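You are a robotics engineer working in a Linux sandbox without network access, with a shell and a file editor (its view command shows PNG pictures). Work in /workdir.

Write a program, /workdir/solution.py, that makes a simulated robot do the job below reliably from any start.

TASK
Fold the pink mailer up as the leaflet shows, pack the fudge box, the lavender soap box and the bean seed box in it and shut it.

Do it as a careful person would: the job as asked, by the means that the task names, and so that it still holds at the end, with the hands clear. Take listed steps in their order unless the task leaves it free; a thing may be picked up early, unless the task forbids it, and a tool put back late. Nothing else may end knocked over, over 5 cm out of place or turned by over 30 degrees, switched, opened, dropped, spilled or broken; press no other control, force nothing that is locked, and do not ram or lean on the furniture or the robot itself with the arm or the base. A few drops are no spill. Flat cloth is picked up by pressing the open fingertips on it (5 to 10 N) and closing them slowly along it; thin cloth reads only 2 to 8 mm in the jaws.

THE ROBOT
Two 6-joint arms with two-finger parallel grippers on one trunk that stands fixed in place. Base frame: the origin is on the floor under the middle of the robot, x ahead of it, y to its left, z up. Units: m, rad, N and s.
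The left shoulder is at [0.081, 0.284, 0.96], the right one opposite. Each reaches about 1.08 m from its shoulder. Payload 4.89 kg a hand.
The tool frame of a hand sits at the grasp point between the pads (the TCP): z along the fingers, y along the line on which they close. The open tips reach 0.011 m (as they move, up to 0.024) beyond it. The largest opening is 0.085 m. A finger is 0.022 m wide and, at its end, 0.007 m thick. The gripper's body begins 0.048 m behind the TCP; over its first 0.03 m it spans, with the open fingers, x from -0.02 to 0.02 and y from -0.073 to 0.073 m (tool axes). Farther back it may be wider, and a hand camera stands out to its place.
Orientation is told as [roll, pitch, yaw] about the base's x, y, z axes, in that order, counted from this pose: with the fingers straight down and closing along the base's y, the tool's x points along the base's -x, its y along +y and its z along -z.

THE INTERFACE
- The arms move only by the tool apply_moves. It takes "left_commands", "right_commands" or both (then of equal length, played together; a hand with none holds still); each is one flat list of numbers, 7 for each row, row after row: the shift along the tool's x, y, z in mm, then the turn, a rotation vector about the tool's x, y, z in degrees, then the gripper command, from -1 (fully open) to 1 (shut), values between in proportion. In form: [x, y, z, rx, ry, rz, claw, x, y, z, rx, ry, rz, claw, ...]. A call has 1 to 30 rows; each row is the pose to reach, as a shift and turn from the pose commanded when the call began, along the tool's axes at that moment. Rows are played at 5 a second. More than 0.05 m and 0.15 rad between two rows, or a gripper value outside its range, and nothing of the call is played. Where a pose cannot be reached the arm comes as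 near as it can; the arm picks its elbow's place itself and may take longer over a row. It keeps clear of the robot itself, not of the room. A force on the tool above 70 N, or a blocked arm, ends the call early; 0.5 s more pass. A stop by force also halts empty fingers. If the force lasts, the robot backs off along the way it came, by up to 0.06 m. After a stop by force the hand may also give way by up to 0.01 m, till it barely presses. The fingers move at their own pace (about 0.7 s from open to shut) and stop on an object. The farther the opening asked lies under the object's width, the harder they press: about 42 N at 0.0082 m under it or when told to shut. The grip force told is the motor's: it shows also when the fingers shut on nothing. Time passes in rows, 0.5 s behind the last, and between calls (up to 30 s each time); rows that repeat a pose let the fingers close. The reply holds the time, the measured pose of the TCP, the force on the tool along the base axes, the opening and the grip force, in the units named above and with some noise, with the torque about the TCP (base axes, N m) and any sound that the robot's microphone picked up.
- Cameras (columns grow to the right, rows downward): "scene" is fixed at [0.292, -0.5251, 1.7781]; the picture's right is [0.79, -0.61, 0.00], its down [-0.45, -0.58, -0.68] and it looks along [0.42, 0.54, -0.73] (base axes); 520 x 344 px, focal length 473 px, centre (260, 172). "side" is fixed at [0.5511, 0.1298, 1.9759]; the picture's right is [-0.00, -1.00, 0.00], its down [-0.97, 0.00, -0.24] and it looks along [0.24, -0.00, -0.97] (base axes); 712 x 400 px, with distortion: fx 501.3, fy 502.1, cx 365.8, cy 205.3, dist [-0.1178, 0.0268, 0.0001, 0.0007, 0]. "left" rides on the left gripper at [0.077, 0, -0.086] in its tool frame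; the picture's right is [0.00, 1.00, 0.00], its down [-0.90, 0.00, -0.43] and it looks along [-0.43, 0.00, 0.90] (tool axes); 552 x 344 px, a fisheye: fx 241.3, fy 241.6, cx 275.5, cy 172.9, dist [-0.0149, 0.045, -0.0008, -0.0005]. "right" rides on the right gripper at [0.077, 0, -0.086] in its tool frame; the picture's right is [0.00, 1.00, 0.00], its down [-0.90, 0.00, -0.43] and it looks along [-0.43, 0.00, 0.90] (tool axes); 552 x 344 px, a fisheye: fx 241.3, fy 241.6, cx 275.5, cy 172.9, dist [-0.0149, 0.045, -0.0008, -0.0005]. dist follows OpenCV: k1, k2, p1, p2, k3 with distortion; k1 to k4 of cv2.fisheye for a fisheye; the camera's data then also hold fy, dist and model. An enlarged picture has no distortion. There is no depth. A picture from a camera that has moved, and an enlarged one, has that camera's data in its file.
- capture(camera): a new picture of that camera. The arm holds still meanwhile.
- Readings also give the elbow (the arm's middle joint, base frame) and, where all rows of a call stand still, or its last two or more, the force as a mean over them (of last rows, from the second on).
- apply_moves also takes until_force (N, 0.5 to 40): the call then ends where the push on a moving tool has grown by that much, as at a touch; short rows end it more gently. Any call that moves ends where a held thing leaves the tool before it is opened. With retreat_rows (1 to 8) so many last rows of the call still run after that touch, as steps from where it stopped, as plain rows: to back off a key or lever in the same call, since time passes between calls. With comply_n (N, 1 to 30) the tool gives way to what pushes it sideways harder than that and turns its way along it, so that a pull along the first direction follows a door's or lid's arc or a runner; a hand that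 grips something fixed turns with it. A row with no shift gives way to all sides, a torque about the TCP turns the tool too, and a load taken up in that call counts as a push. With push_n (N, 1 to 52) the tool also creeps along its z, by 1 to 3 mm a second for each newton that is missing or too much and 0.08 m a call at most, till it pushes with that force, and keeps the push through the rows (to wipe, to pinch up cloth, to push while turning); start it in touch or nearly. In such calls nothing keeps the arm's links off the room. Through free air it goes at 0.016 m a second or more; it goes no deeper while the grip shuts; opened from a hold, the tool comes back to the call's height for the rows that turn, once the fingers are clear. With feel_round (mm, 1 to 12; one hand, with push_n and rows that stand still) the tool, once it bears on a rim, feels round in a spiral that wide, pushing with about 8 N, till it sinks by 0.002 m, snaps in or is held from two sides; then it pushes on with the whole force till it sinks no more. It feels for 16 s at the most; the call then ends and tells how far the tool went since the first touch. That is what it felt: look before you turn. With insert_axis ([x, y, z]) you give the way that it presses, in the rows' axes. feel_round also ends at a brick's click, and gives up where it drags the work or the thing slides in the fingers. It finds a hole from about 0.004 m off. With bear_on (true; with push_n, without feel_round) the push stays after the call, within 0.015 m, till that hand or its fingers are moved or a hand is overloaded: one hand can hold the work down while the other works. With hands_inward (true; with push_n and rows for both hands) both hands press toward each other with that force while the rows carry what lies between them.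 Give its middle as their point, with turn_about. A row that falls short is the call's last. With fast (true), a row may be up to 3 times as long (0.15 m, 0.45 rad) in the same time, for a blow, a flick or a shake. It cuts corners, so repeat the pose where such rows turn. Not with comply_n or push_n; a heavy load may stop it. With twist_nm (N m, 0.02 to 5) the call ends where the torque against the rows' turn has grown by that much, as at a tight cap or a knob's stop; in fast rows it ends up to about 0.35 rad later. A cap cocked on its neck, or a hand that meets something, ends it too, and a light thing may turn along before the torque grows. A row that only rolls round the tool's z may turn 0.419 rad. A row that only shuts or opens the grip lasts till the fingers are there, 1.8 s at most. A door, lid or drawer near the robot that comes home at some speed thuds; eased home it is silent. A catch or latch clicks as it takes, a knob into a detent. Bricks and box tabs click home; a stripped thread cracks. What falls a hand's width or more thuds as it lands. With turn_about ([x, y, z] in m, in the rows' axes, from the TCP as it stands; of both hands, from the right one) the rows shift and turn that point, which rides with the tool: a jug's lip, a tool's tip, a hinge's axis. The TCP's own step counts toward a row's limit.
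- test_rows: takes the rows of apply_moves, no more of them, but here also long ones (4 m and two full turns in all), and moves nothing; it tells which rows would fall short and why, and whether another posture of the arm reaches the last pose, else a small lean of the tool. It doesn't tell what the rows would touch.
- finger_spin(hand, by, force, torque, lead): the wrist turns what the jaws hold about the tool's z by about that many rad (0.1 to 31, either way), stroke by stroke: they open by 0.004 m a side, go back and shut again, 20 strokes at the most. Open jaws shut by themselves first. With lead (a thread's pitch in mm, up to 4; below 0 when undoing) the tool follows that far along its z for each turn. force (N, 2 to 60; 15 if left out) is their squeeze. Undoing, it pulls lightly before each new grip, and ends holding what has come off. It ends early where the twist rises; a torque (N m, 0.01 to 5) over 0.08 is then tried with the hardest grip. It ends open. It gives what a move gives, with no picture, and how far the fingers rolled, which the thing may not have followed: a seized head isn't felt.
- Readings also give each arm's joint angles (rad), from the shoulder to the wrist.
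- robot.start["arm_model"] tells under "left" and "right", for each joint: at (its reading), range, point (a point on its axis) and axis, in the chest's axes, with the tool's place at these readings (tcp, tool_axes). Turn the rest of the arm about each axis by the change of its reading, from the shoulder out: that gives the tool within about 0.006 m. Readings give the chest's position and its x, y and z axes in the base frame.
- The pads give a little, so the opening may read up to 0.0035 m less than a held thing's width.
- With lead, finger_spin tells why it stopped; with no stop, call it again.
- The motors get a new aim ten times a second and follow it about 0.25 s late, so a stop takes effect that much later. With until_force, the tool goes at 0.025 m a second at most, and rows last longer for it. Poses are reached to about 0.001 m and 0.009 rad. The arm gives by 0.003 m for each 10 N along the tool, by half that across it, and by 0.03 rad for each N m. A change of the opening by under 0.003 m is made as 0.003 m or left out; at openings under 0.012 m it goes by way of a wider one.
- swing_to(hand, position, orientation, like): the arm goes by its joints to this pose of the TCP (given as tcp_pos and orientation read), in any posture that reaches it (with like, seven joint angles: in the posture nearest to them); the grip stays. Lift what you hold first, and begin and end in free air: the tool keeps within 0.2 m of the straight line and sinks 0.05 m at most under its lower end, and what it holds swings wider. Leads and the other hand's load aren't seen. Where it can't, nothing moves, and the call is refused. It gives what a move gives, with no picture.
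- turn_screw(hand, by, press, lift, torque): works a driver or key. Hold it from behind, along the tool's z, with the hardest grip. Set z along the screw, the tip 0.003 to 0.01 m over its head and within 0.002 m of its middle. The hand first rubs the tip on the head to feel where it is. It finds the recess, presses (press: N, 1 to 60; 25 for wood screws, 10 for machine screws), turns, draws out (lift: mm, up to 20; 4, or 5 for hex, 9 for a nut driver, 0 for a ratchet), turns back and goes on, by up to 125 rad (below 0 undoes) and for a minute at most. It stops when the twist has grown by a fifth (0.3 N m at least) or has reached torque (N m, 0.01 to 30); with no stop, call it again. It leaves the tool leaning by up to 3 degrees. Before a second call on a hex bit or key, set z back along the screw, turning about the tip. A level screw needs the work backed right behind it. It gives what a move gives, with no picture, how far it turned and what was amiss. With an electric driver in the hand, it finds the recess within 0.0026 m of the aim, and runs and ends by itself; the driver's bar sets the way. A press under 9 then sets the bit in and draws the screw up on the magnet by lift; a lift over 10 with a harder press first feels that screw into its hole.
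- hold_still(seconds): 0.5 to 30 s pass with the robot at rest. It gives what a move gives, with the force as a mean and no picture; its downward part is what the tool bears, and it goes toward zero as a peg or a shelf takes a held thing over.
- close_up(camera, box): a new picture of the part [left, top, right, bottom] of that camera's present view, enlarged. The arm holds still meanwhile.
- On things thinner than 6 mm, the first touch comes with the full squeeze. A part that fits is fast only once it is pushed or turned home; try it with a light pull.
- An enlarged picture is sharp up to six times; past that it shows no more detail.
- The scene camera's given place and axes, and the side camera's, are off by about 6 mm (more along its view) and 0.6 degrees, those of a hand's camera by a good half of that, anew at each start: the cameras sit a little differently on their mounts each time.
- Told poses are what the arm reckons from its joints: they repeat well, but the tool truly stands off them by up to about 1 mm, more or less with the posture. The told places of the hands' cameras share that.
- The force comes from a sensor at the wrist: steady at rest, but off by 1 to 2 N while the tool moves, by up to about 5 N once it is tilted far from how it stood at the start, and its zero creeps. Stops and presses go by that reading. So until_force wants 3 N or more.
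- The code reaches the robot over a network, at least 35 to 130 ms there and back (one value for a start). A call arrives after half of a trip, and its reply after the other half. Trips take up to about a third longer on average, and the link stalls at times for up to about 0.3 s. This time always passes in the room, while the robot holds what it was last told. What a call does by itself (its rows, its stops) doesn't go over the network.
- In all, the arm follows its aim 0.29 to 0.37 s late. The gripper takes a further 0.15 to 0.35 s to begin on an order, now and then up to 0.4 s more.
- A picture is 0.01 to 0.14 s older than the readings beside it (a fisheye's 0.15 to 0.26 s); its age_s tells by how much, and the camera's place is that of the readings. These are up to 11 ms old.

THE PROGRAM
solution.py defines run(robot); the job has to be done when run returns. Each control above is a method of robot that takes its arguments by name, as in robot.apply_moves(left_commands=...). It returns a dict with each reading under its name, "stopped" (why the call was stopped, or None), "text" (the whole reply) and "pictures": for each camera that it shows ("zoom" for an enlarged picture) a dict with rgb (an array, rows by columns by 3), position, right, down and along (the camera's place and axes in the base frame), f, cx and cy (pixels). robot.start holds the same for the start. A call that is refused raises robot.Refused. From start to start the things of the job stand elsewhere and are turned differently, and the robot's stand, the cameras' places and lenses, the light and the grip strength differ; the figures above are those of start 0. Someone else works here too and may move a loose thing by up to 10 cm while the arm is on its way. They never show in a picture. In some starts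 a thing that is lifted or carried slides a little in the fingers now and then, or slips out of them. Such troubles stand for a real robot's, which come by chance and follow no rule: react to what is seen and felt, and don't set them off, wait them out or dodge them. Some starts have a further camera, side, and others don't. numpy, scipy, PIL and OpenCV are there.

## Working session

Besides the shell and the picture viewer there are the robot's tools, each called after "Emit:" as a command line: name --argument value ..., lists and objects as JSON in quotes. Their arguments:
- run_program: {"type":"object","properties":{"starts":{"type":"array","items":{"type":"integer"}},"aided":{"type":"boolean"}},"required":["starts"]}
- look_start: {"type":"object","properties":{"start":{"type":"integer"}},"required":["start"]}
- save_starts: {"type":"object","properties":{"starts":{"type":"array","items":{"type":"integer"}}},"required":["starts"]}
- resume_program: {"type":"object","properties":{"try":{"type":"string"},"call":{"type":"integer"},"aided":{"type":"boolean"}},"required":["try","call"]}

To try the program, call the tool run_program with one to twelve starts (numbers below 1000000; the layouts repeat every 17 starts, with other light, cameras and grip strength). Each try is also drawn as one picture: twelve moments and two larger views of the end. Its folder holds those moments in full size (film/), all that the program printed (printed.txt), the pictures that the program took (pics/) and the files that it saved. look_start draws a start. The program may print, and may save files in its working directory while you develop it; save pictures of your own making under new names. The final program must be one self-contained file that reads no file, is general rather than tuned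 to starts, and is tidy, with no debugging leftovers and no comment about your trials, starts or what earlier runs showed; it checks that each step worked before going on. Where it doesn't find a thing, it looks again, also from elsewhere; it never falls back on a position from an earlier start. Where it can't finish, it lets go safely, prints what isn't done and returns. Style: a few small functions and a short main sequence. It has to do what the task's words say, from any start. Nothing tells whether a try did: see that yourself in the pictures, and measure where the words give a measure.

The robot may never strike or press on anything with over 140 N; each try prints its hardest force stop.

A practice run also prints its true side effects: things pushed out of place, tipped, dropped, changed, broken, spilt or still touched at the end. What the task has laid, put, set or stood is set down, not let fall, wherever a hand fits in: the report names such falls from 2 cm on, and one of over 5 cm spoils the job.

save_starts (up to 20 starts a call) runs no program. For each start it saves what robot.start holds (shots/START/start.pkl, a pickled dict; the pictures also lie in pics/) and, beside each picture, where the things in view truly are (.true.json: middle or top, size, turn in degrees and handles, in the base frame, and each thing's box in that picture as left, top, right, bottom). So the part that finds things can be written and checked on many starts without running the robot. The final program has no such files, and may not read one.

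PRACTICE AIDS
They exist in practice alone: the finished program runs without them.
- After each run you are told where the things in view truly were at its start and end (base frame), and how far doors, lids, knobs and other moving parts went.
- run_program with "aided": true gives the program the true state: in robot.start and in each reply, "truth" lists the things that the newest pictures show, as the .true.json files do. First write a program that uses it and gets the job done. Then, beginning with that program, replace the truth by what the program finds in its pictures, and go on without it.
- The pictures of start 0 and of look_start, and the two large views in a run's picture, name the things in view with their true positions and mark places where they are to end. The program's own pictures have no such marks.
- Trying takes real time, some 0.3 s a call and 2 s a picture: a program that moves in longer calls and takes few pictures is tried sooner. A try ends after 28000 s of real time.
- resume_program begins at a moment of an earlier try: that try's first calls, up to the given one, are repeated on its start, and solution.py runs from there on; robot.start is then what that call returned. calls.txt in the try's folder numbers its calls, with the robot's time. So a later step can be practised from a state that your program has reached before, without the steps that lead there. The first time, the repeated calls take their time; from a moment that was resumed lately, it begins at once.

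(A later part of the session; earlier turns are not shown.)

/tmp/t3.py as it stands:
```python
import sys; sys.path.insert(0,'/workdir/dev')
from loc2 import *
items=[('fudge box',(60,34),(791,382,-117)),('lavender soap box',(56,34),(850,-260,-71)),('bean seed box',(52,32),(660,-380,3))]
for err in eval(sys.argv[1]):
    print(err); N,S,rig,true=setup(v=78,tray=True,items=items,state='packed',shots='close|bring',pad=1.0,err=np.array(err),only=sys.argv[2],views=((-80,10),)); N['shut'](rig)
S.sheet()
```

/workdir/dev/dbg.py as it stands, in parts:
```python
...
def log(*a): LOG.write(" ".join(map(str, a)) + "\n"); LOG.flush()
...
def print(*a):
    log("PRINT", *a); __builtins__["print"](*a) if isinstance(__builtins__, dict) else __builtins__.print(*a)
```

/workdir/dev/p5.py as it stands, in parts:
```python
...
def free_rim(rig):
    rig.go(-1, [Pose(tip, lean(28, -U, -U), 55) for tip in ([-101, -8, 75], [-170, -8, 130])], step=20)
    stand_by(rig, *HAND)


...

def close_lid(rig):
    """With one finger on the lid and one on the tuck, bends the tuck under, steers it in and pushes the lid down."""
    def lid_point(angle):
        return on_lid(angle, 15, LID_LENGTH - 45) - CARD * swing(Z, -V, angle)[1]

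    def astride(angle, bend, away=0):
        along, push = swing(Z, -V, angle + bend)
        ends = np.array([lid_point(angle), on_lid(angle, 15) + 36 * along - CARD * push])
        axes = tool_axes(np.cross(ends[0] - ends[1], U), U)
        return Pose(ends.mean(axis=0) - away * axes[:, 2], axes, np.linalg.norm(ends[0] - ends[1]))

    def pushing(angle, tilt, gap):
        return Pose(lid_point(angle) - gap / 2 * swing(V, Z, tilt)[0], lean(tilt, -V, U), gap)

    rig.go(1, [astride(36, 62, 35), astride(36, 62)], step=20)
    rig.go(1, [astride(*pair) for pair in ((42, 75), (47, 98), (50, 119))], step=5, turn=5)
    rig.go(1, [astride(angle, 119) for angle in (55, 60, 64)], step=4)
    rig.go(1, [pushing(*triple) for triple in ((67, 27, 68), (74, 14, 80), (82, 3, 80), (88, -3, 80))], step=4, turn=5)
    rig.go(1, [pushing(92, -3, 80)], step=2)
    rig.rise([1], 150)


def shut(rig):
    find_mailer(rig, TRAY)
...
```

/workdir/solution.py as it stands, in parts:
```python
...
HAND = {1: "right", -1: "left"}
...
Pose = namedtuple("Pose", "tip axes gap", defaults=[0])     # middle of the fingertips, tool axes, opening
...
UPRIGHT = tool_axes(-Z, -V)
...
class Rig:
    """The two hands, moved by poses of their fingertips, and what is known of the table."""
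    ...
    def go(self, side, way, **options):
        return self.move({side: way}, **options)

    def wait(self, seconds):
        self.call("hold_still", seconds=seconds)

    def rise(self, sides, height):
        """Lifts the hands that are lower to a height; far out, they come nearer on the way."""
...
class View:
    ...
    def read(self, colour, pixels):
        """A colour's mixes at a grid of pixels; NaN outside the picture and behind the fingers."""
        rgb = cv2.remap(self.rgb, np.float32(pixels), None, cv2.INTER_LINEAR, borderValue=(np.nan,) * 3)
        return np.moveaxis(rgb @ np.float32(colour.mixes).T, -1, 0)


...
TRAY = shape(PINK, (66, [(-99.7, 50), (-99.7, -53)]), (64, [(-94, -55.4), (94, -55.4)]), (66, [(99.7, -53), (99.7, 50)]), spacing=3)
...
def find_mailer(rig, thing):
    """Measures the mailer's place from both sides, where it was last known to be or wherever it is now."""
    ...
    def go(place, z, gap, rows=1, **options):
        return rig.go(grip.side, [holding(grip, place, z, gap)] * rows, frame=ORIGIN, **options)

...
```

View /workdir/my/s.png

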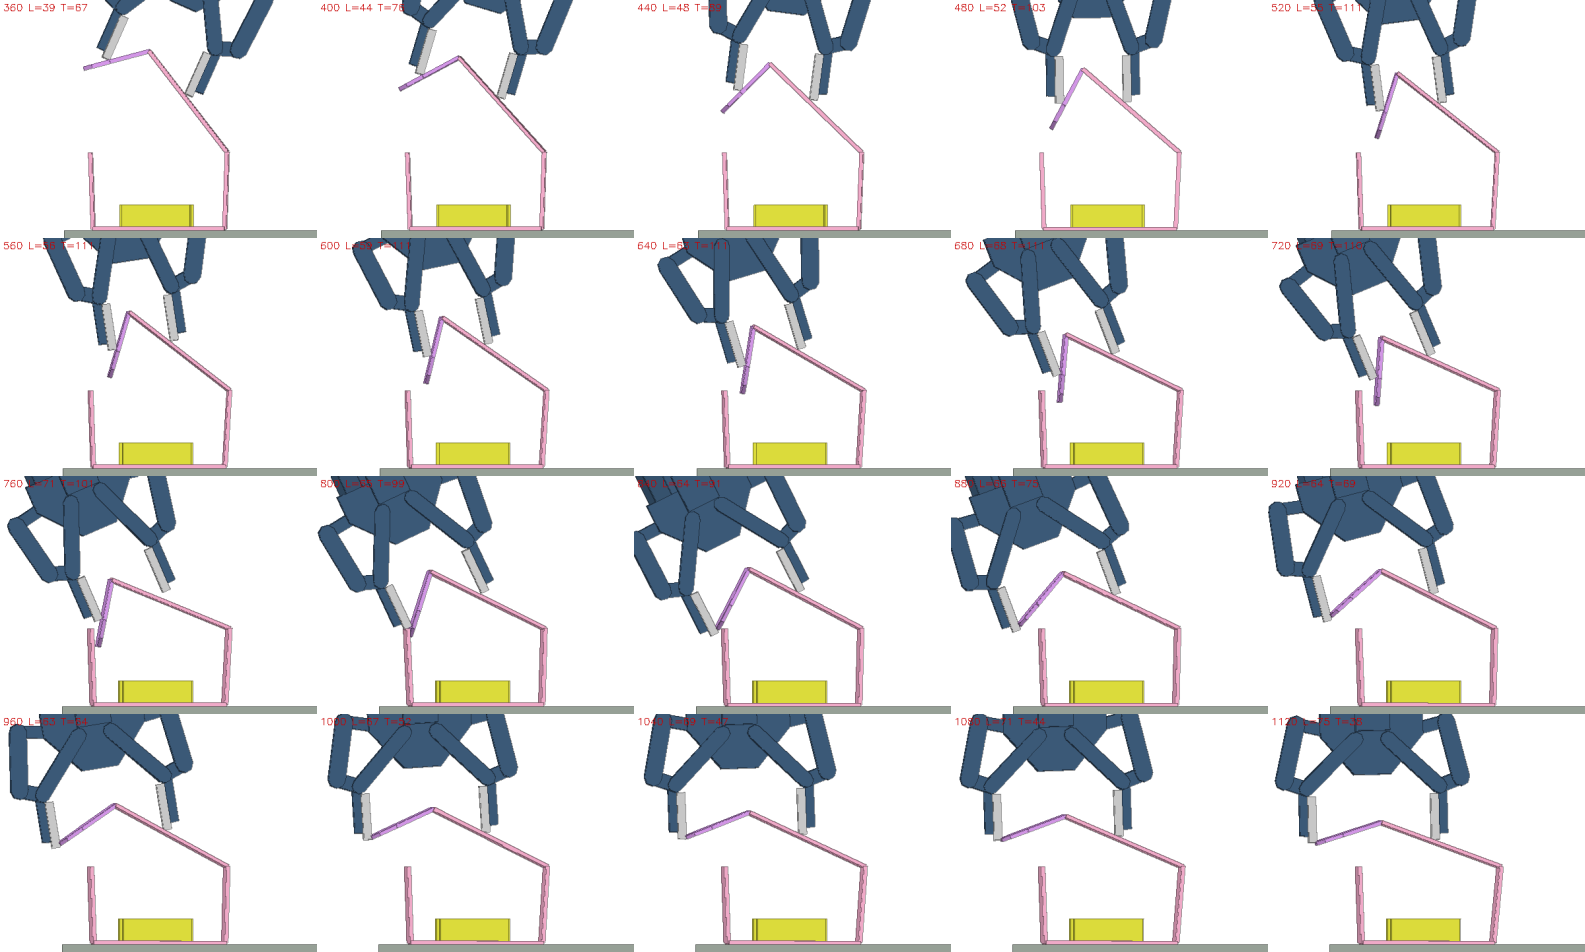

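```bash
cd /workdir; sed -i 's/((67, 27, 68), (74, 14, 80), (82, 3, 80), (88, -3, 80))\], step=4, turn=5)/((69, 22, 48), (73, 14, 51), (77, 7, 57), (82, 0, 68), (88, -3, 78))], step=3, turn=4)/; s/pushing(92, -3, 80)/pushing(92, -3, 78)/' dev/p5.py; python3 /tmp/t3.py '[(0,0,0),(0,3,0),(0,-3,0),(0,6,0),(0,-6,0),(4,0,2),(-4,0,-2)]' 'close_lid:(98|100)' | sed -E 's/(base|table)~(fudge|lavender soap|bean seed) box:[0-9]//g; s/L(front|back) ear~LouterW:[0-9]+//g; s/[RL]LW=[0-9]+//g; s/  +/ /g' | cut -c1-190
```

```text
(0, 0, 0)
close_lid:98<shut:107 [4. 1. 0.] L=88 T=90 | Rpad~tuck:6 Lpad~Lwall top:23 lid~Rpad:8 frontW~tuck:4
close_lid:100<shut:107 [4. 1. 0.] L=89 T=89 | frontW~tuck:2 lid~Rpad:1 Lpad~Lwall top:22
(0, 3, 0)
close_lid:98<shut:107 [ 4. -2. 0.] L=88 T=90 | Rpad~tuck:7 Lpad~Lwall top:23 lid~Rpad:10 frontW~tuck:4
close_lid:100<shut:107 [ 4. -2. 0.] L=86 T=92 | frontW~tuck:2 lid~Rpad:4 Lpad~Lwall top:21
(0, -3, 0)
close_lid:98<shut:107 [4. 3. 0.] L=88 T=90 | Rpad~tuck:7 Lpad~Lwall top:23 frontW~tuck:4 lid~Rpad:6
close_lid:100<shut:107 [4. 3. 0.] L=92 T=87 | frontW~tuck:2 lid~Rpad:1 Lpad~Lwall top:21
(0, 6, 0)
close_lid:98<shut:107 [ 4. -4. 1.] L=87 T=91 | Rpad~tuck:7 Lpad~Lwall top:23 lid~Rpad:8 frontW~tuck:4
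close_lid:100<shut:107 [ 4. -4. 1.] L=83 T=94 | frontW~tuck:2 lid~Rpad:2 Lpad~Lwall top:22
(0, -6, 0)
close_lid:98<shut:107 [4. 6. 0.] L=88 T=90 | Rpad~tuck:6 Lpad~Lwall top:22 frontW~tuck:4 lid~Rpad:6
close_lid:100<shut:107 [4. 6. 0.] L=92 T=87 | frontW~tuck:2 Lpad~Lwall top:21
(4, 0, 2)
close_lid:98<shut:107 [ 3. 1. -2.] L=88 T=90 | Rpad~tuck:7 Lpad~Lwall top:23 frontW~tuck:4 lid~Rpad:7
close_lid:100<shut:107 [ 3. 1. -1.] L=87 T=91 | frontW~tuck:2 lid~Rpad:3 Lpad~Lwall top:22
(-4, 0, -2)
close_lid:98<shut:107 [ 7. -1. 1.] L=88 T=90 | Rpad~tuck:6 Lpad~Lwall top:19 lid~Rpad:9 frontW~tuck:4
close_lid:100<shut:107 [ 8. -1. 1.] L=88 T=90 | frontW~tuck:2 lid~Rpad:1 Lpad~Lwall top:17
```

```bash
cd /workdir; python3 - <<'E'
s=open('dev/p5.py').read()
s=s.replace('''    rig.rise([1], 150)


def shut''','''    rig.go(1, [Pose([15, -30, 95], UPRIGHT, 78), Pose([15, -34, 90], UPRIGHT), Pose([15, -34, 75], UPRIGHT)])
    rig.go(1, [Pose([15, -34, 62], UPRIGHT)], step=3)
    rig.wait(6)
    rig.rise([1], 150)


def shut''').replace('''    close_lid(rig)
    free_rim(rig)
''','''    close_lid(rig)
    free_rim(rig)
    find_mailer(rig, TRAY)
''')
open('dev/p5.py','w').write(s)
E
cat >> dev/dbg.py <<'E'
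def _mark(name):
    inner = globals()[name]
    def wrapped(rig, *a, **k):
        if rig.box is not None and rig.edge:
            log("STATE", name, COUNT[0], json.dumps(dict(floor=rig.floor.tolist(), edge=float(rig.edge), box=list(map(float, rig.box)), mount=[rig.mount[s].tolist() for s in HAND], items={n: list(map(float, p)) for n, p in rig.items.items()}, aim=[[np.asarray(x).tolist() for x in rig.aim[s]] for s in HAND])))
        return inner(rig, *a, **k)
    globals()[name] = wrapped
for _n in "make_room slide raise_back_wall raise_front_wall fold_ears straighten_walls find_mailer raise_side roll_side set_back fold_wing fold_tuck pack spread hold_rim close_lid".split():
    if _n in globals(): _mark(_n)
def restore(robot, s):
    rig = Rig(robot); rig.floor = np.array(s["floor"]); rig.edge = s["edge"]; rig.box = np.array(s["box"]); rig.mount = dict(zip(HAND, map(np.array, s["mount"]))); rig.items = {n: np.array(p) for n, p in s["items"].items()}
    rig.aim = {side: (np.array(a[0]), np.array(a[1]), a[2]) for side, a in zip(HAND, s["aim"])}
    return rig
E
sed -i "s/grep -vE ' pic '/grep -vE ' pic |^STATE'/" dev/lg
cat > dev/res <<'E'
#!/usr/bin/env python3
# res <run folder> <call> "<statements>"  -> solution.py that goes on from there
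import sys,subprocess
run,call,body=sys.argv[1:4]
L=[l.split(' ',3) for l in open(f'/workdir/runs/{run}/log.txt') if l.startswith('STATE')]
st=[l for l in L if l[2]==call][0][3].strip()
open('/workdir/dev/_res.py','w').write(f'def run(robot):\n    rig = restore(robot, {st}); COUNT[0] = {call}\n    try:\n'+''.join('        '+x+'\n' for x in body.split('\n'))+'    except Unfinished as e: print("STOPPED", e)\n')
subprocess.run(['/workdir/dev/all','dbg.py','_res.py'])
E
chmod +x dev/res; dev/all dbg.py; python3 /tmp/t3.py '[(0,6,0)]' 'close_lid:10' | cut -c1-90
```

```text
(0, 6, 0)
close_lid:100<shut:110 [ 4. -4.  1.] L=85 T=93 RLW=99 LLW=99  | base~fudge box:0 base~lave
close_lid:101<shut:110 [ 5. -4.  1.] L=93 T=86 RLW=99 LLW=99  | base~fudge box:1 frontW~tu
close_lid:103<shut:110 [ 5. -4.  1.] L=84 T=93 RLW=99 LLW=99  | base~fudge box:0 frontW~tu
```

Emit:
run_program --starts '[17,10,8,15]' --aided true

```text
start 17: the program ran to its end; ended at 390 s after 192 calls; force stops 0; side effects: gift mailer is still touched; gift mailer right side is still touched; gift mailer right inner is still touched; picture: runs/035_start17/film.png
truly, at the start (base frame, m): pink mailer middle [0.796, 0.148, 0.741], turned -77.0 degrees; fudge box middle [0.816, 0.474, 0.749], turned -41.0 degrees; pink mailer inside top [0.8, 0.149, 0.743], turned -77.0 degrees; lavender soap box middle [0.84, -0.193, 0.749], turned -71.0 degrees; bean seed box middle [0.925, -0.216, 0.749], turned 3.0 degrees; pink mailer left front ear middle [0.687, 0.244, 0.741], turned to -0.0 degrees (shut 90.0, open 0.0); pink mailer right inner wall middle [0.841, -0.046, 0.741], turned to 0.0 degrees (shut 90.0, open 0.0); pink mailer left inner wall middle [0.75, 0.341, 0.741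], turned to 0.0 degrees (shut 90.0, open 0.0); pink mailer right front ear middle [0.741, 0.013, 0.741], turned to -0.0 degrees (shut 90.0, open 0.0); pink mailer left wall top middle [0.758, 0.308, 0.741], turned to 0.0 degrees (shut 90.0, open 0.0); pink mailer right wall top middle [0.834, -0.013, 0.741], turned to 0.0 degrees (shut 90.0, open 0.0); pink mailer left outer wall middle [0.766, 0.274, 0.741], turned to -0.0 degrees (shut 90.0, open 0.0); pink mailer right outer wall middle [0.826, 0.021, 0.741], turned to -0.0 degrees (shut 90.0, open 0.0); pink mailer front wall middle [0.713, 0.128, 0.741], turned to 0.0 degrees (shut 90.0, open 0.0); pink mailer left back ear middle [0.85, 0.283, 0.741], turned to 0.0 degrees (shut 90.0, open 0.0)
truly, at the end (base frame, m): pink mailer middle [0.653, 0.012, 0.741], turned -89.0 degrees; fudge box middle [0.816, 0.474, 0.749], turned -41.0 degrees; pink mailer inside top [0.657, 0.012, 0.743], turned -89.0 degrees; lavender soap box middle [0.85, -0.32, 0.749], turned -71.0 degrees; bean seed box middle [0.93, -0.38, 0.749], turned 3.0 degrees; pink mailer right outer wall middle [0.654, -0.086, 0.773], turned to 89.7 degrees (shut 90.0, open 0.0); pink mailer right inner wall middle [0.654, -0.08, 0.775], turned to 100.2 degrees (shut 90.0, open 0.0); pink mailer right front ear middle [0.622, -0.083, 0.773], turned to 89.5 degrees (shut 90.0, open 0.0); pink mailer right back ear middle [0.685, -0.083, 0.773], turned to 89.5 degrees (shut 90.0, open 0.0); pink mailer right wall top middle [0.654, -0.083, 0.805], turned to 80.2 degrees (shut 90.0, open 0.0); pink mailer left lid wing middle [0.71, 0.123, 0.857], turned to 0.0 degrees (shut 90.0, open 0.0); pink mailer front wall middle [0.597, 0.011, 0.773],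 turned to 87.5 degrees (shut 90.0, open 0.0); pink mailer right lid wing middle [0.712, -0.098, 0.857], turned to 0.0 degrees (shut 90.0, open 0.0); pink mailer back wall middle [0.708, 0.013, 0.773], turned to 87.4 degrees (shut 90.0, open 0.0); pink mailer left front ear middle [0.62, 0.108, 0.773], turned to 86.7 degrees (shut 90.0, open 0.0); pink mailer left back ear middle [0.683, 0.11, 0.773], turned to 82.7 degrees (shut 90.0, open 0.0)
truly, parts that move: pink mailer left front ear turns from 90 (shut) to 0 (open) degrees: -0 at the start, -21.7 to 153 on the way, 86.7 at the end; pink mailer right inner wall turns from 90 (shut) to 0 (open) degrees: 0 at the start, 0 to 109.3 on the way, 100.2 at the end; pink mailer left inner wall turns from 90 (shut) to 0 (open) degrees: 0 at the start, 0 to 0 on the way, -0 at the end; pink mailer right front ear turns from 90 (shut) to 0 (open) degrees: -0 at the start, -21.7 to 151.1 on the way, 89.5 at the end; pink mailer left wall top turns from 90 (shut) to 0 (open) degrees: 0 at the start, 0 to 0.5 on the way, 0.5 at the end; pink mailer right wall top turns from 90 (shut) to 0 (open) degrees: 0 at the start, 0 to 91 on the way, 80.2 at the end; pink mailer left outer wall turns from 90 (shut) to 0 (open) degrees: -0 at the start, -0 to 0.4 on the way, 0 at the end; pink mailer right outer wall turns from 90 (shut) to 0 (open) degrees: -0 at the start, -0 to 90.3 on the way, 89.7 at the end
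Stopped: the left hand cannot reach where it has to go. Not done: folding the tray, folding the lid's flaps, packing, shutting the lid.

start 10: the program ran to its end; ended at 349 s after 158 calls; force stops 0; side effects: gift mailer right side is still touched; gift mailer right inner is still touched; picture: runs/035_start10/film.png
truly, at the start (base frame, m): pink mailer middle [0.731, 0.028, 0.741], turned -87.0 degrees; fudge box middle [0.695, 0.374, 0.749], turned 166.0 degrees; pink mailer inside top [0.735, 0.028, 0.743], turned -87.0 degrees; lavender soap box middle [0.653, -0.233, 0.749], turned 126.0 degrees; bean seed box middle [0.785, -0.421, 0.749], turned -78.0 degrees; pink mailer left inner wall middle [0.721, 0.227, 0.741], turned to 0.0 degrees (shut 90.0, open 0.0); pink mailer left front ear middle [0.641, 0.142, 0.741], turned to -0.0 degrees (shut 90.0, open 0.0); pink mailer left wall top middle [0.722, 0.192, 0.741], turned to 0.0 degrees (shut 90.0, open 0.0); pink mailer left outer wall middle [0.724, 0.158, 0.741], turned to -0.0 degrees (shut 90.0, open 0.0); pink mailer left back ear middle [0.809, 0.151, 0.741], turned to 0.0 degrees (shut 90.0, open 0.0); pink mailer front wall middle [0.646, 0.023, 0.741], turned to 0.0 degrees (shut 90.0, open 0.0); pink mailer right inner wall middle [0.742, -0.171, 0.741], turned to 0.0 degrees (shut 90.0, open 0.0); pink mailer right front ear middle [0.654, -0.095, 0.741], turned to -0.0 degrees (shut 90.0, open 0.0); pink mailer right wall top middle [0.74, -0.137, 0.741], turned to 0.0 degrees (shut 90.0, open 0.0); pink mailer right outer wall middle [0.738, -0.102, 0.741], turned to -0.0 degrees (shut 90.0, open 0.0); pink mailer back wall middle [0.817, 0.032, 0.741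], turned to -0.0 degrees (shut 90.0, open 0.0)
truly, at the end (base frame, m): pink mailer middle [0.603, 0.014, 0.741], turned -89.0 degrees; fudge box middle [0.695, 0.374, 0.749], turned 166.0 degrees; pink mailer inside top [0.607, 0.014, 0.743], turned -89.0 degrees; lavender soap box middle [0.692, -0.341, 0.749], turned 126.0 degrees; bean seed box middle [0.785, -0.421, 0.749], turned -78.0 degrees; pink mailer right inner wall middle [0.604, -0.078, 0.775], turned to 99.5 degrees (shut 90.0, open 0.0); pink mailer right outer wall middle [0.604, -0.085, 0.773], turned to 89.8 degrees (shut 90.0, open 0.0); pink mailer right front ear middle [0.573, -0.082, 0.773], turned to 89.5 degrees (shut 90.0, open 0.0); pink mailer right wall top middle [0.604, -0.081, 0.805], turned to 80.9 degrees (shut 90.0, open 0.0); pink mailer right back ear middle [0.636, -0.081, 0.773], turned to 89.5 degrees (shut 90.0, open 0.0); pink mailer left lid wing middle [0.66, 0.125, 0.857], turned to 0.0 degrees (shut 90.0, open 0.0); pink mailer right lid wing middle [0.663, -0.096, 0.857], turned to 0.0 degrees (shut 90.0, open 0.0); pink mailer front wall middle [0.547, 0.013, 0.773], turned to 87.3 degrees (shut 90.0, open 0.0); pink mailer left front ear middle [0.57, 0.11, 0.773], turned to 85.2 degrees (shut 90.0, open 0.0); pink mailer back wall middle [0.658, 0.014, 0.773], turned to 87.3 degrees (shut 90.0, open 0.0); pink mailer left back ear middle [0.633, 0.112, 0.773], turned to 81.9 degrees (shut 90.0, open 0.0)
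truly, parts that move: pink mailer left inner wall turns from 90 (shut) to 0 (open) degrees: 0 at the start, 0 to 0 on the way, -0 at the end; pink mailer left front ear turns from 90 (shut) to 0 (open) degrees: -0 at the start, -19.7 to 152.9 on the way, 85.2 at the end; pink mailer left wall top turns from 90 (shut) to 0 (open) degrees: 0 at the start, 0 to 0.5 on the way, 0.5 at the end; pink mailer left outer wall turns from 90 (shut) to 0 (open) degrees: -0 at the start, -0 to 0.4 on the way, -0 at the end; pink mailer left back ear turns from 90 (shut) to 0 (open) degrees: 0 at the start, -23.8 to 143.9 on the way, 81.9 at the end; pink mailer front wall turns from 90 (shut) to 0 (open) degrees: 0 at the start, -1.1 to 143.5 on the way, 87.3 at the end; pink mailer right inner wall turns from 90 (shut) to 0 (open) degrees: 0 at the start, 0 to 108.8 on the way, 99.5 at the end; pink mailer right front ear turns from 90 (shut) to 0 (open) degrees: -0 at the start, -19.7 to 155.7 on the way, 89.5 at the end
Stopped: the left hand cannot reach where it has to go. Not done: folding the tray, folding the lid's flaps, packing, shutting the lid.

start 8: the program ran to its end; ended at 455 s after 237 calls; force stops 0; side effects: gift mailer right side is still touched; gift mailer right inner is still touched; picture: runs/035_start8/film.png
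truly, at the start (base frame, m): pink mailer middle [0.778, -0.01, 0.741], turned 137.0 degrees; fudge box middle [0.734, 0.336, 0.749], turned 85.0 degrees; pink mailer inside top [0.775, -0.013, 0.743], turned 137.0 degrees; lavender soap box middle [0.728, -0.367, 0.749], turned 162.0 degrees; bean seed box middle [0.975, -0.235, 0.749], turned -51.0 degrees; pink mailer right inner wall middle [0.632, 0.126, 0.741], turned to 0.0 degrees (shut 90.0, open 0.0); pink mailer left lid wing middle [0.743, -0.209, 0.741], turned to 0.0 degrees (shut 90.0, open 0.0); pink mailer right wall top middle [0.657, 0.102, 0.741], turned to 0.0 degrees (shut 90.0, open 0.0); pink mailer tuck flap middle [0.608, -0.193, 0.741], turned to -0.0 degrees (shut 90.0, open 0.0); pink mailer right outer wall middle [0.683, 0.079, 0.741], turned to -0.0 degrees (shut 90.0, open 0.0); pink mailer right back ear middle [0.634, 0.009, 0.741], turned to 0.0 degrees (shut 90.0, open 0.0); pink mailer lid middle [0.663, -0.134, 0.741], turned to -0.0 degrees (shut 90.0, open 0.0); pink mailer right front ear middle [0.749, 0.133, 0.741], turned to -0.0 degrees (shut 90.0, open 0.0); pink mailer left back ear middle [0.808, -0.152, 0.741], turned to 0.0 degrees (shut 90.0, open 0.0); pink mailer right lid wing middle [0.582, -0.059, 0.741], turned to 0.0 degrees (shut 90.0, open 0.0); pink mailer back wall middle [0.72, -0.073, 0.741], turned to -0.0 degrees (shut 90.0, open 0.0)
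truly, at the end (base frame, m): pink mailer middle [0.651, 0.015, 0.741], turned -89.0 degrees; fudge box middle [0.73, 0.381, 0.749], turned 85.0 degrees; pink mailer inside top [0.655, 0.015, 0.743], turned -89.0 degrees; lavender soap box middle [0.728, -0.367, 0.749], turned 162.0 degrees; bean seed box middle [0.912, -0.319, 0.749], turned -51.0 degrees; pink mailer right outer wall middle [0.652, -0.083, 0.773], turned to 89.9 degrees (shut 90.0, open 0.0); pink mailer right inner wall middle [0.652, -0.076, 0.775], turned to 100.3 degrees (shut 90.0, open 0.0); pink mailer right front ear middle [0.621, -0.08, 0.773], turned to 89.5 degrees (shut 90.0, open 0.0); pink mailer right back ear middle [0.684, -0.079, 0.773], turned to 89.5 degrees (shut 90.0, open 0.0); pink mailer right wall top middle [0.652, -0.08, 0.805], turned to 80.0 degrees (shut 90.0, open 0.0); pink mailer left lid wing middle [0.707, 0.127, 0.857], turned to 0.0 degrees (shut 90.0, open 0.0); pink mailer right lid wing middle [0.711, -0.094, 0.857], turned to 0.0 degrees (shut 90.0, open 0.0); pink mailer front wall middle [0.595, 0.014, 0.773], turned to 87.5 degrees (shut 90.0, open 0.0); pink mailer back wall middle [0.706, 0.016, 0.773], turned to 87.4 degrees (shut 90.0, open 0.0); pink mailer left front ear middle [0.617, 0.112, 0.773], turned to 84.4 degrees (shut 90.0, open 0.0); pink mailer left back ear middle [0.681, 0.114, 0.773], turned to 83.3 degrees (shut 90.0, open 0.0)
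truly, parts that move: pink mailer right inner wall turns from 90 (shut) to 0 (open) degrees: 0 at the start, -0.5 to 109.6 on the way, 100.3 at the end; pink mailer left lid wing turns from 90 (shut) to 0 (open) degrees: 0 at the start, 0 to 0 on the way, 0 at the end; pink mailer right wall top turns from 90 (shut) to 0 (open) degrees: 0 at the start, -0.4 to 89.2 on the way, 80 at the end; pink mailer tuck flap turns from 90 (shut) to 0 (open) degrees: -0 at the start, -0 to 2.4 on the way, 1.3 at the end; pink mailer right outer wall turns from 90 (shut) to 0 (open) degrees: -0 at the start, -0 to 90.4 on the way, 89.9 at the end; pink mailer right back ear turns from 90 (shut) to 0 (open) degrees: 0 at the start, -22 to 142.5 on the way, 89.5 at the end; pink mailer lid turns from 90 (shut) to 0 (open) degrees: -0 at the start, -10.5 to 8.8 on the way, 1.4 at the end; pink mailer right front ear turns from 90 (shut) to 0 (open) degrees: -0 at the start, -21.4 to 152.4 on the way, 89.5 at the end
Stopped: the left hand cannot reach where it has to go. Not done: folding the tray, folding the lid's flaps, packing, shutting the lid.

start 15: the program ran to its end; ended at 759 s after 377 calls; force stops 0; side effects: none; picture: runs/035_start15/film.png
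truly, at the start (base frame, m): pink mailer middle [0.819, 0.108, 0.741], turned 132.0 degrees; fudge box middle [0.748, 0.436, 0.749], turned -19.0 degrees; pink mailer inside top [0.816, 0.105, 0.743], turned 132.0 degrees; lavender soap box middle [0.81, -0.222, 0.749], turned 138.0 degrees; bean seed box middle [0.686, -0.264, 0.749], turned 63.0 degrees; pink mailer right inner wall middle [0.684, 0.254, 0.741], turned to 0.0 degrees (shut 90.0, open 0.0); pink mailer right wall top middle [0.707, 0.229, 0.741], turned to 0.0 degrees (shut 90.0, open 0.0); pink mailer right back ear middle [0.676, 0.138, 0.741], turned to 0.0 degrees (shut 90.0, open 0.0); pink mailer left lid wing middle [0.768, -0.088, 0.741], turned to 0.0 degrees (shut 90.0, open 0.0); pink mailer right outer wall middle [0.731, 0.203, 0.741], turned to -0.0 degrees (shut 90.0, open 0.0); pink mailer right lid wing middle [0.619, 0.074, 0.741], turned to 0.0 degrees (shut 90.0, open 0.0); pink mailer tuck flap middle [0.634, -0.061, 0.741], turned to -0.0 degrees (shut 90.0, open 0.0); pink mailer lid middle [0.694, -0.007, 0.741], turned to -0.0 degrees (shut 90.0, open 0.0); pink mailer right front ear middle [0.8, 0.252, 0.741], turned to -0.0 degrees (shut 90.0, open 0.0); pink mailer left back ear middle [0.837, -0.037, 0.741], turned to 0.0 degrees (shut 90.0, open 0.0); pink mailer back wall middle [0.755, 0.05, 0.741], turned to -0.0 degrees (shut 90.0, open 0.0)
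truly, at the end (base frame, m): pink mailer middle [0.654, 0.013, 0.741], turned -89.0 degrees; fudge box middle [0.65, 0.069, 0.752], turned 2.0 degrees; pink mailer inside top [0.658, 0.013, 0.743], turned -89.0 degrees; lavender soap box middle [0.652, -0.041, 0.752], turned 180.0 degrees; bean seed box middle [0.649, 0.014, 0.752], turned 1.0 degrees; pink mailer right wall top middle [0.655, -0.082, 0.805], turned to 80.5 degrees (shut 90.0, open 0.0); pink mailer left wall top middle [0.653, 0.108, 0.805], turned to 81.3 degrees (shut 90.0, open 0.0); pink mailer right lid wing middle [0.656, -0.07, 0.779], turned to 101.4 degrees (shut 90.0, open 0.0); pink mailer right front ear middle [0.624, -0.083, 0.772], turned to 89.5 degrees (shut 90.0, open 0.0); pink mailer right outer wall middle [0.655, -0.086, 0.773], turned to 89.6 degrees (shut 90.0, open 0.0); pink mailer left lid wing middle [0.655, 0.095, 0.779], turned to 101.7 degrees (shut 90.0, open 0.0); pink mailer right inner wall middle [0.655, -0.079, 0.775], turned to 98.7 degrees (shut 90.0, open 0.0); pink mailer left outer wall middle [0.653, 0.111, 0.773], turned to 89.6 degrees (shut 90.0, open 0.0); pink mailer left front ear middle [0.623, 0.108, 0.772], turned to 89.5 degrees (shut 90.0, open 0.0); pink mailer left inner wall middle [0.653, 0.104, 0.775], turned to 97.9 degrees (shut 90.0, open 0.0); pink mailer right back ear middle [0.685, -0.082, 0.771], turned to 89.5 degrees (shut 90.0, open 0.0)
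truly, parts that move: pink mailer right inner wall turns from 90 (shut) to 0 (open) degrees: 0 at the start, -0.1 to 109.8 on the way, 98.7 at the end; pink mailer right wall top turns from 90 (shut) to 0 (open) degrees: 0 at the start, -0.1 to 92.6 on the way, 80.5 at the end; pink mailer right back ear turns from 90 (shut) to 0 (open) degrees: 0 at the start, -23.2 to 144.4 on the way, 89.5 at the end; pink mailer left lid wing turns from 90 (shut) to 0 (open) degrees: 0 at the start, 0 to 172 on the way, 101.7 at the end; pink mailer right outer wall turns from 90 (shut) to 0 (open) degrees: -0 at the start, -2.6 to 90.4 on the way, 89.6 at the end; pink mailer right lid wing turns from 90 (shut) to 0 (open) degrees: 0 at the start, 0 to 172 on the way, 101.4 at the end; pink mailer tuck flap turns from 90 (shut) to 0 (open) degrees: -0 at the start, -0 to 115.2 on the way, 88.1 at the end; pink mailer lid turns from 90 (shut) to 0 (open) degrees: -0 at the start, -46.4 to 91.5 on the way, 91.5 at the end
```

```bash
cd /workdir; ls; ls dev runs; wc -l dev/p*.py; dev/lg 035_start10 . 220 | tail -30
```

```text
__pycache__
dev
my
pics
runs
shots
solution.py
start0
dev:
all
c1.py
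c2.py
c3.py
cam.py
dbg.py
e1.py
e10.py
e11.py
e12.py
e13.py
e14.py
e15.py
e16.py
e17.py
e18.py
e19.py
e2.py
e20.py
e21.py
e22.py
e3.py
e4.py
e5.py
e6.py
e7.py
e8.py
e9.py
kin.py
last
lg
lib0.py
loc.py
loc2.py
mk
mont
p1.py
p2.py
p2b.py
p2c.py
p3.py
p4.py
p5.py
res
sim.py

runs:
002_start0
003_start10
004_start10
005_start10
006_start10
007_start10
008_start10
009_start10
010_start10
011_start10
012_start10
013_start10
014_start10
015_start10
016_start10
017_start10
018_start10
019_start10
020_start10
021_start10
022_start10
023_start10
024_start10
025_start10
026_start10
026_start14
027_start10
028_start9
031_start12
031_start14
031_start15
031_start17
031_start2
031_start21
031_start30
031_start8
032_start13
032_start3
033_start13
034_start17
034_start3
035_start10
035_start15
035_start17
035_start8
  192 dev/p1.py
  131 dev/p2.py
   16 dev/p2b.py
   75 dev/p2c.py
  188 dev/p3.py
  192 dev/p4.py
  173 dev/p5.py
  967 total
#129 straighten_walls:720<fold_tray t=288 | l [-27.7 4.9 4.2] F[-2.8 -5.3 28.] op72.5 | r [60.1 36.3 204.4] F[0.1 0.9 0.] | box[1.3 3.2 0.6] LFE=86 LBE=82 FW=81 BW=93 RBE=82 L=9
#130 straighten_walls:721<fold_tray t=293 | l [-27.7 5.1 4.3] F[-2.8 -4.7 27.5] op72.5 | r [81.1 -89.2 46.9] F[-0.3 -0.6 0.4] | box[1.3 3.2 0.6] LFE=86 LBE=82 FW=81 BW=86 RBE=82
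#131 straighten_walls:722<fold_tray t=294 | l [-27.7 5.1 4.3] F[-2.6 -4.7 27.5] op72.5 | r [80.9 -60.9 46.8] F[-1.3 -2.9 0.2] | box[1.3 3.2 0.6] LFE=85 LBE=82 FW=92 BW=86 RBE=82
#132 straighten_walls:723<fold_tray t=296 | l [-27.7 5.2 4.3] F[-2.6 -4.6 27.9] op72.5 | r [151. -94.7 79.3] F[-0.8 -0.9 0.6] | box[1.3 3.2 0.6] LFE=85 LBE=82 FW=86 BW=86 RBE=82
#133 rise:192<stand_by t=297 | l [-28.6 4.7 84.] F[-0.7 -0.4 -0.8] op69.9 | r [151.1 -94. 113.9] F[-0.4 -0.9 0.1] STOP row 4 (left hand): the held thing left the tool; the commanded pose is now the | box[1.3 3.2 0.6] LFE
#134 rise:192<stand_by t=298 | l [-28.3 5. 115.] F[-0.9 -0.3 -0.4] op69.9 | r [150.3 -94.4 114.7] F[-0.4 -0.6 -0.2] | box[1.3 3.2 0.6] LFE=85 LBE=82 FW=86 BW=86 RBE=82
#135 stand_by:634<straighten_walls t=300 | l [-229.9 -30.3 170.1] F[-0.4 -0.4 -0.4] | r [230. -30.2 170.1] F[-0.2 -1. -0.4] | box[1.3 3.2 0.6] LFE=85 LBE=82 FW=86 BW=86 RBE=82
#136 rise:192<find_mailer t=302 | l [-230.2 -30.4 199.7] F[-0.2 0. -0.6] | r [230. -29.7 199.6] F[-0.3 0. -0.9] | box[1.3 3.2 0.6] LFE=85 LBE=82 FW=86 BW=86 RBE=82
#137 look:355<look_from t=303 | l [-162.2 -26.6 264.7] F[-0.8 -0.8 -0.6] | r [161.5 -28.6 264.3] F[0.4 -1.2 -0.6] | box[1.3 3.2 0.6] LFE=85 LBE=82 FW=86 BW=86 RBE=82
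#138 look:356<look_from t=304 | box[1.3 3.2 0.6] LFE=85 LBE=82 FW=86 BW=86 RBE=82
 SEE find_mailer:396<fold_tray pink mailer [-12.9 599.2 0.4] agree 0.98 err [-0.9 -0.8 -0.6]
#141 hold_down:638<fold_tray t=307 | l [-99.3 -8. 12.5] F[-0.2 -0.1 0.5] op70.7 | box[0.9 0.8 0.6] LFE=85 LBE=82 FW=86 BW=86 RBE=82
#142 hold_down:639<fold_tray t=309 | l [-99.3 -8. 2.4] F[-1.4 -6.1 27.4] op71.8 | box[0.9 0.8 0.6] LFE=85 LBE=82 FW=86 BW=86 RBE=82
#143 raise_side:740<fold_tray t=312 | l [-99. -7.9 2.3] F[-1.6 -7.2 27.3] op72.5 | r [201.1 -39.7 -31.5] F[1. -3.4 -0.8] | box[0.9 0.8 0.6] LFE=85 LBE=82 FW=86 BW=86 RBE=82
#144 fold:644<raise_side t=317 | l [-99.5 -7.3 2.3] F[-1.4 -5.1 26.5] op72.5 | r [124. -40.2 104.3] F[2.1 -2.3 -1.1] | box[0.9 2.8 0.6] LFE=85 LBE=82 FW=86 RIW=4 RWT=5 ROW=80 BW=84 RBE=82
#145 fold:645<raise_side t=318 | l [-99.5 -7.3 2.2] F[-1.3 -5.1 26.7] op72.5 | box[0.9 2.8 0.6] LFE=85 LBE=82 FW=86 RIW=4 RWT=5 ROW=80 BW=84 RBE=82
#146 fold:647<raise_side t=321 | l [-99.5 -7.2 2.3] F[-1.3 -5. 26.5] op72.5 | r [239.8 -90.3 60.] F[0.8 -2.6 -1.6] | box[0.9 2.8 0.6] LFE=85 LBE=82 FW=86 ROW=80 BW=84 RBE=82
#147 fold:648<raise_side t=322 | l [-99.5 -7.2 2.2] F[-1.1 -4.3 27.] op72.5 | box[0.9 2.8 0.6] LFE=85 LBE=82 FW=86 ROW=80 BW=84 RBE=82
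#148 raise_side:743<fold_tray t=326 | l [-99.3 -7.2 2.2] F[-1.2 -4.9 27.1] op72.5 | r [206.6 -0.7 37.2] F[-0.8 0.2 0.1] | box[0.9 2.8 0.6] LFE=85 LBE=82 FW=86 ROW=39 BW=84 RBE=82
#149 raise_side:744<fold_tray t=329 | l [-99.5 -7.1 2.2] F[-1.6 -4.2 26.5] op72.5 | r [113.2 -1.2 113.8] F[1.1 -0.3 -0.7] | box[0.9 2.8 0.6] LFE=85 LBE=82 FW=86 RIW=4 RWT=5 ROW=86 BW=84 RBE=82
#150 roll_side:758<fold_tray t=333 | l [-99.5 -7.1 2.2] F[-1.2 -4.4 26.4] op72.5 | r [85.3 -0.3 75.6] F[-0.5 0. 2.1] op59.9 | box[0.9 2.8 0.6] LFE=85 LBE=82 FW=86 RIW=11 RWT=70 ROW=89 BW=84
#151 roll_side:759<fold_tray t=335 | l [-99.5 -7. 2.3] F[-1.2 -4. 26.2] op72.5 | r [79.2 0.1 42.1] F[5. -1.7 6.3] op40.3 | box[0.9 2.8 0.6] LFE=85 LBE=82 FW=86 RIW=38 RFE=93 RWT=87 ROW=91 BW=84 RBE=92
#152 roll_side:761<fold_tray t=338 | l [-99.4 -7. 2.7] F[-0.6 -1.7 6.] op69.6 | r [85.2 -0.4 9.1] F[-0.9 0. -0.3] op30.7 STOP row 9 (right hand): the held thing left the tool; the commanded pose is now the | box[0.9 2.8 
#153 roll_side:761<fold_tray t=340 | l [-99.2 -7. 2.7] F[0.2 -0.7 4.4] op69.9 | r [84.7 -0. 9.4] F[0.1 -0.7 0.] op31.1 | box[-0.1 2.8 0.6] LFE=85 LBE=82 FW=86 RIW=68 RWT=91 ROW=90 BW=84
#154 roll_side:762<fold_tray t=343 | l [-98.7 -7. 2.9] F[2. -0.4 4.4] op70.3 | r [94.1 0. 12.] F[-3.6 -0.7 -2.7] op9.2 | box[-1.1 3.8 0.6] LFE=85 LBE=82 FW=86 RIW=109 RWT=71 ROW=90 BW=84
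#155 roll_side:765<fold_tray t=344 | r [94.1 0.2 10.6] F[0.8 -3.5 12.9] op9.2 | box[-1.1 3.8 0.6] LFE=85 LBE=82 FW=86 RIW=108 RWT=72 ROW=90 BW=84
#156 roll_side:765<fold_tray t=346 | r [94. 0.1 9.7] F[2. -6.5 22.3] op9.2 heard: click, click | box[-1.1 3.8 0.6] LFE=85 LBE=82 FW=86 RIW=100 RWT=80 ROW=90 BW=84
#157 roll_side:766<fold_tray t=347 | l [-99.2 -7.1 2.9] F[1. -0.3 3.9] op70.3 | r [93.9 0.1 9.6] F[-0.1 -2. 5.1] op9.2 | box[-1.1 3.8 0.6] LFE=85 LBE=82 FW=86 RIW=100 RWT=81 ROW=90 BW=84
#158 rise:192<stand_by t=349 | l [-99.4 -7.3 126.2] F[-0.4 -0.5 -0.3] op69.9 | r [93.9 0.3 9.6] F[0.1 -1.9 4.9] op9.2 | box[-1.1 3.8 0.6] LFE=85 LBE=82 FW=87 RIW=100 RWT=81 ROW=90 BW=87
PRINT Stopped: the left hand cannot reach where it has to go. Not done: folding the tray, folding the lid's flaps, packing, shutting the lid.
```

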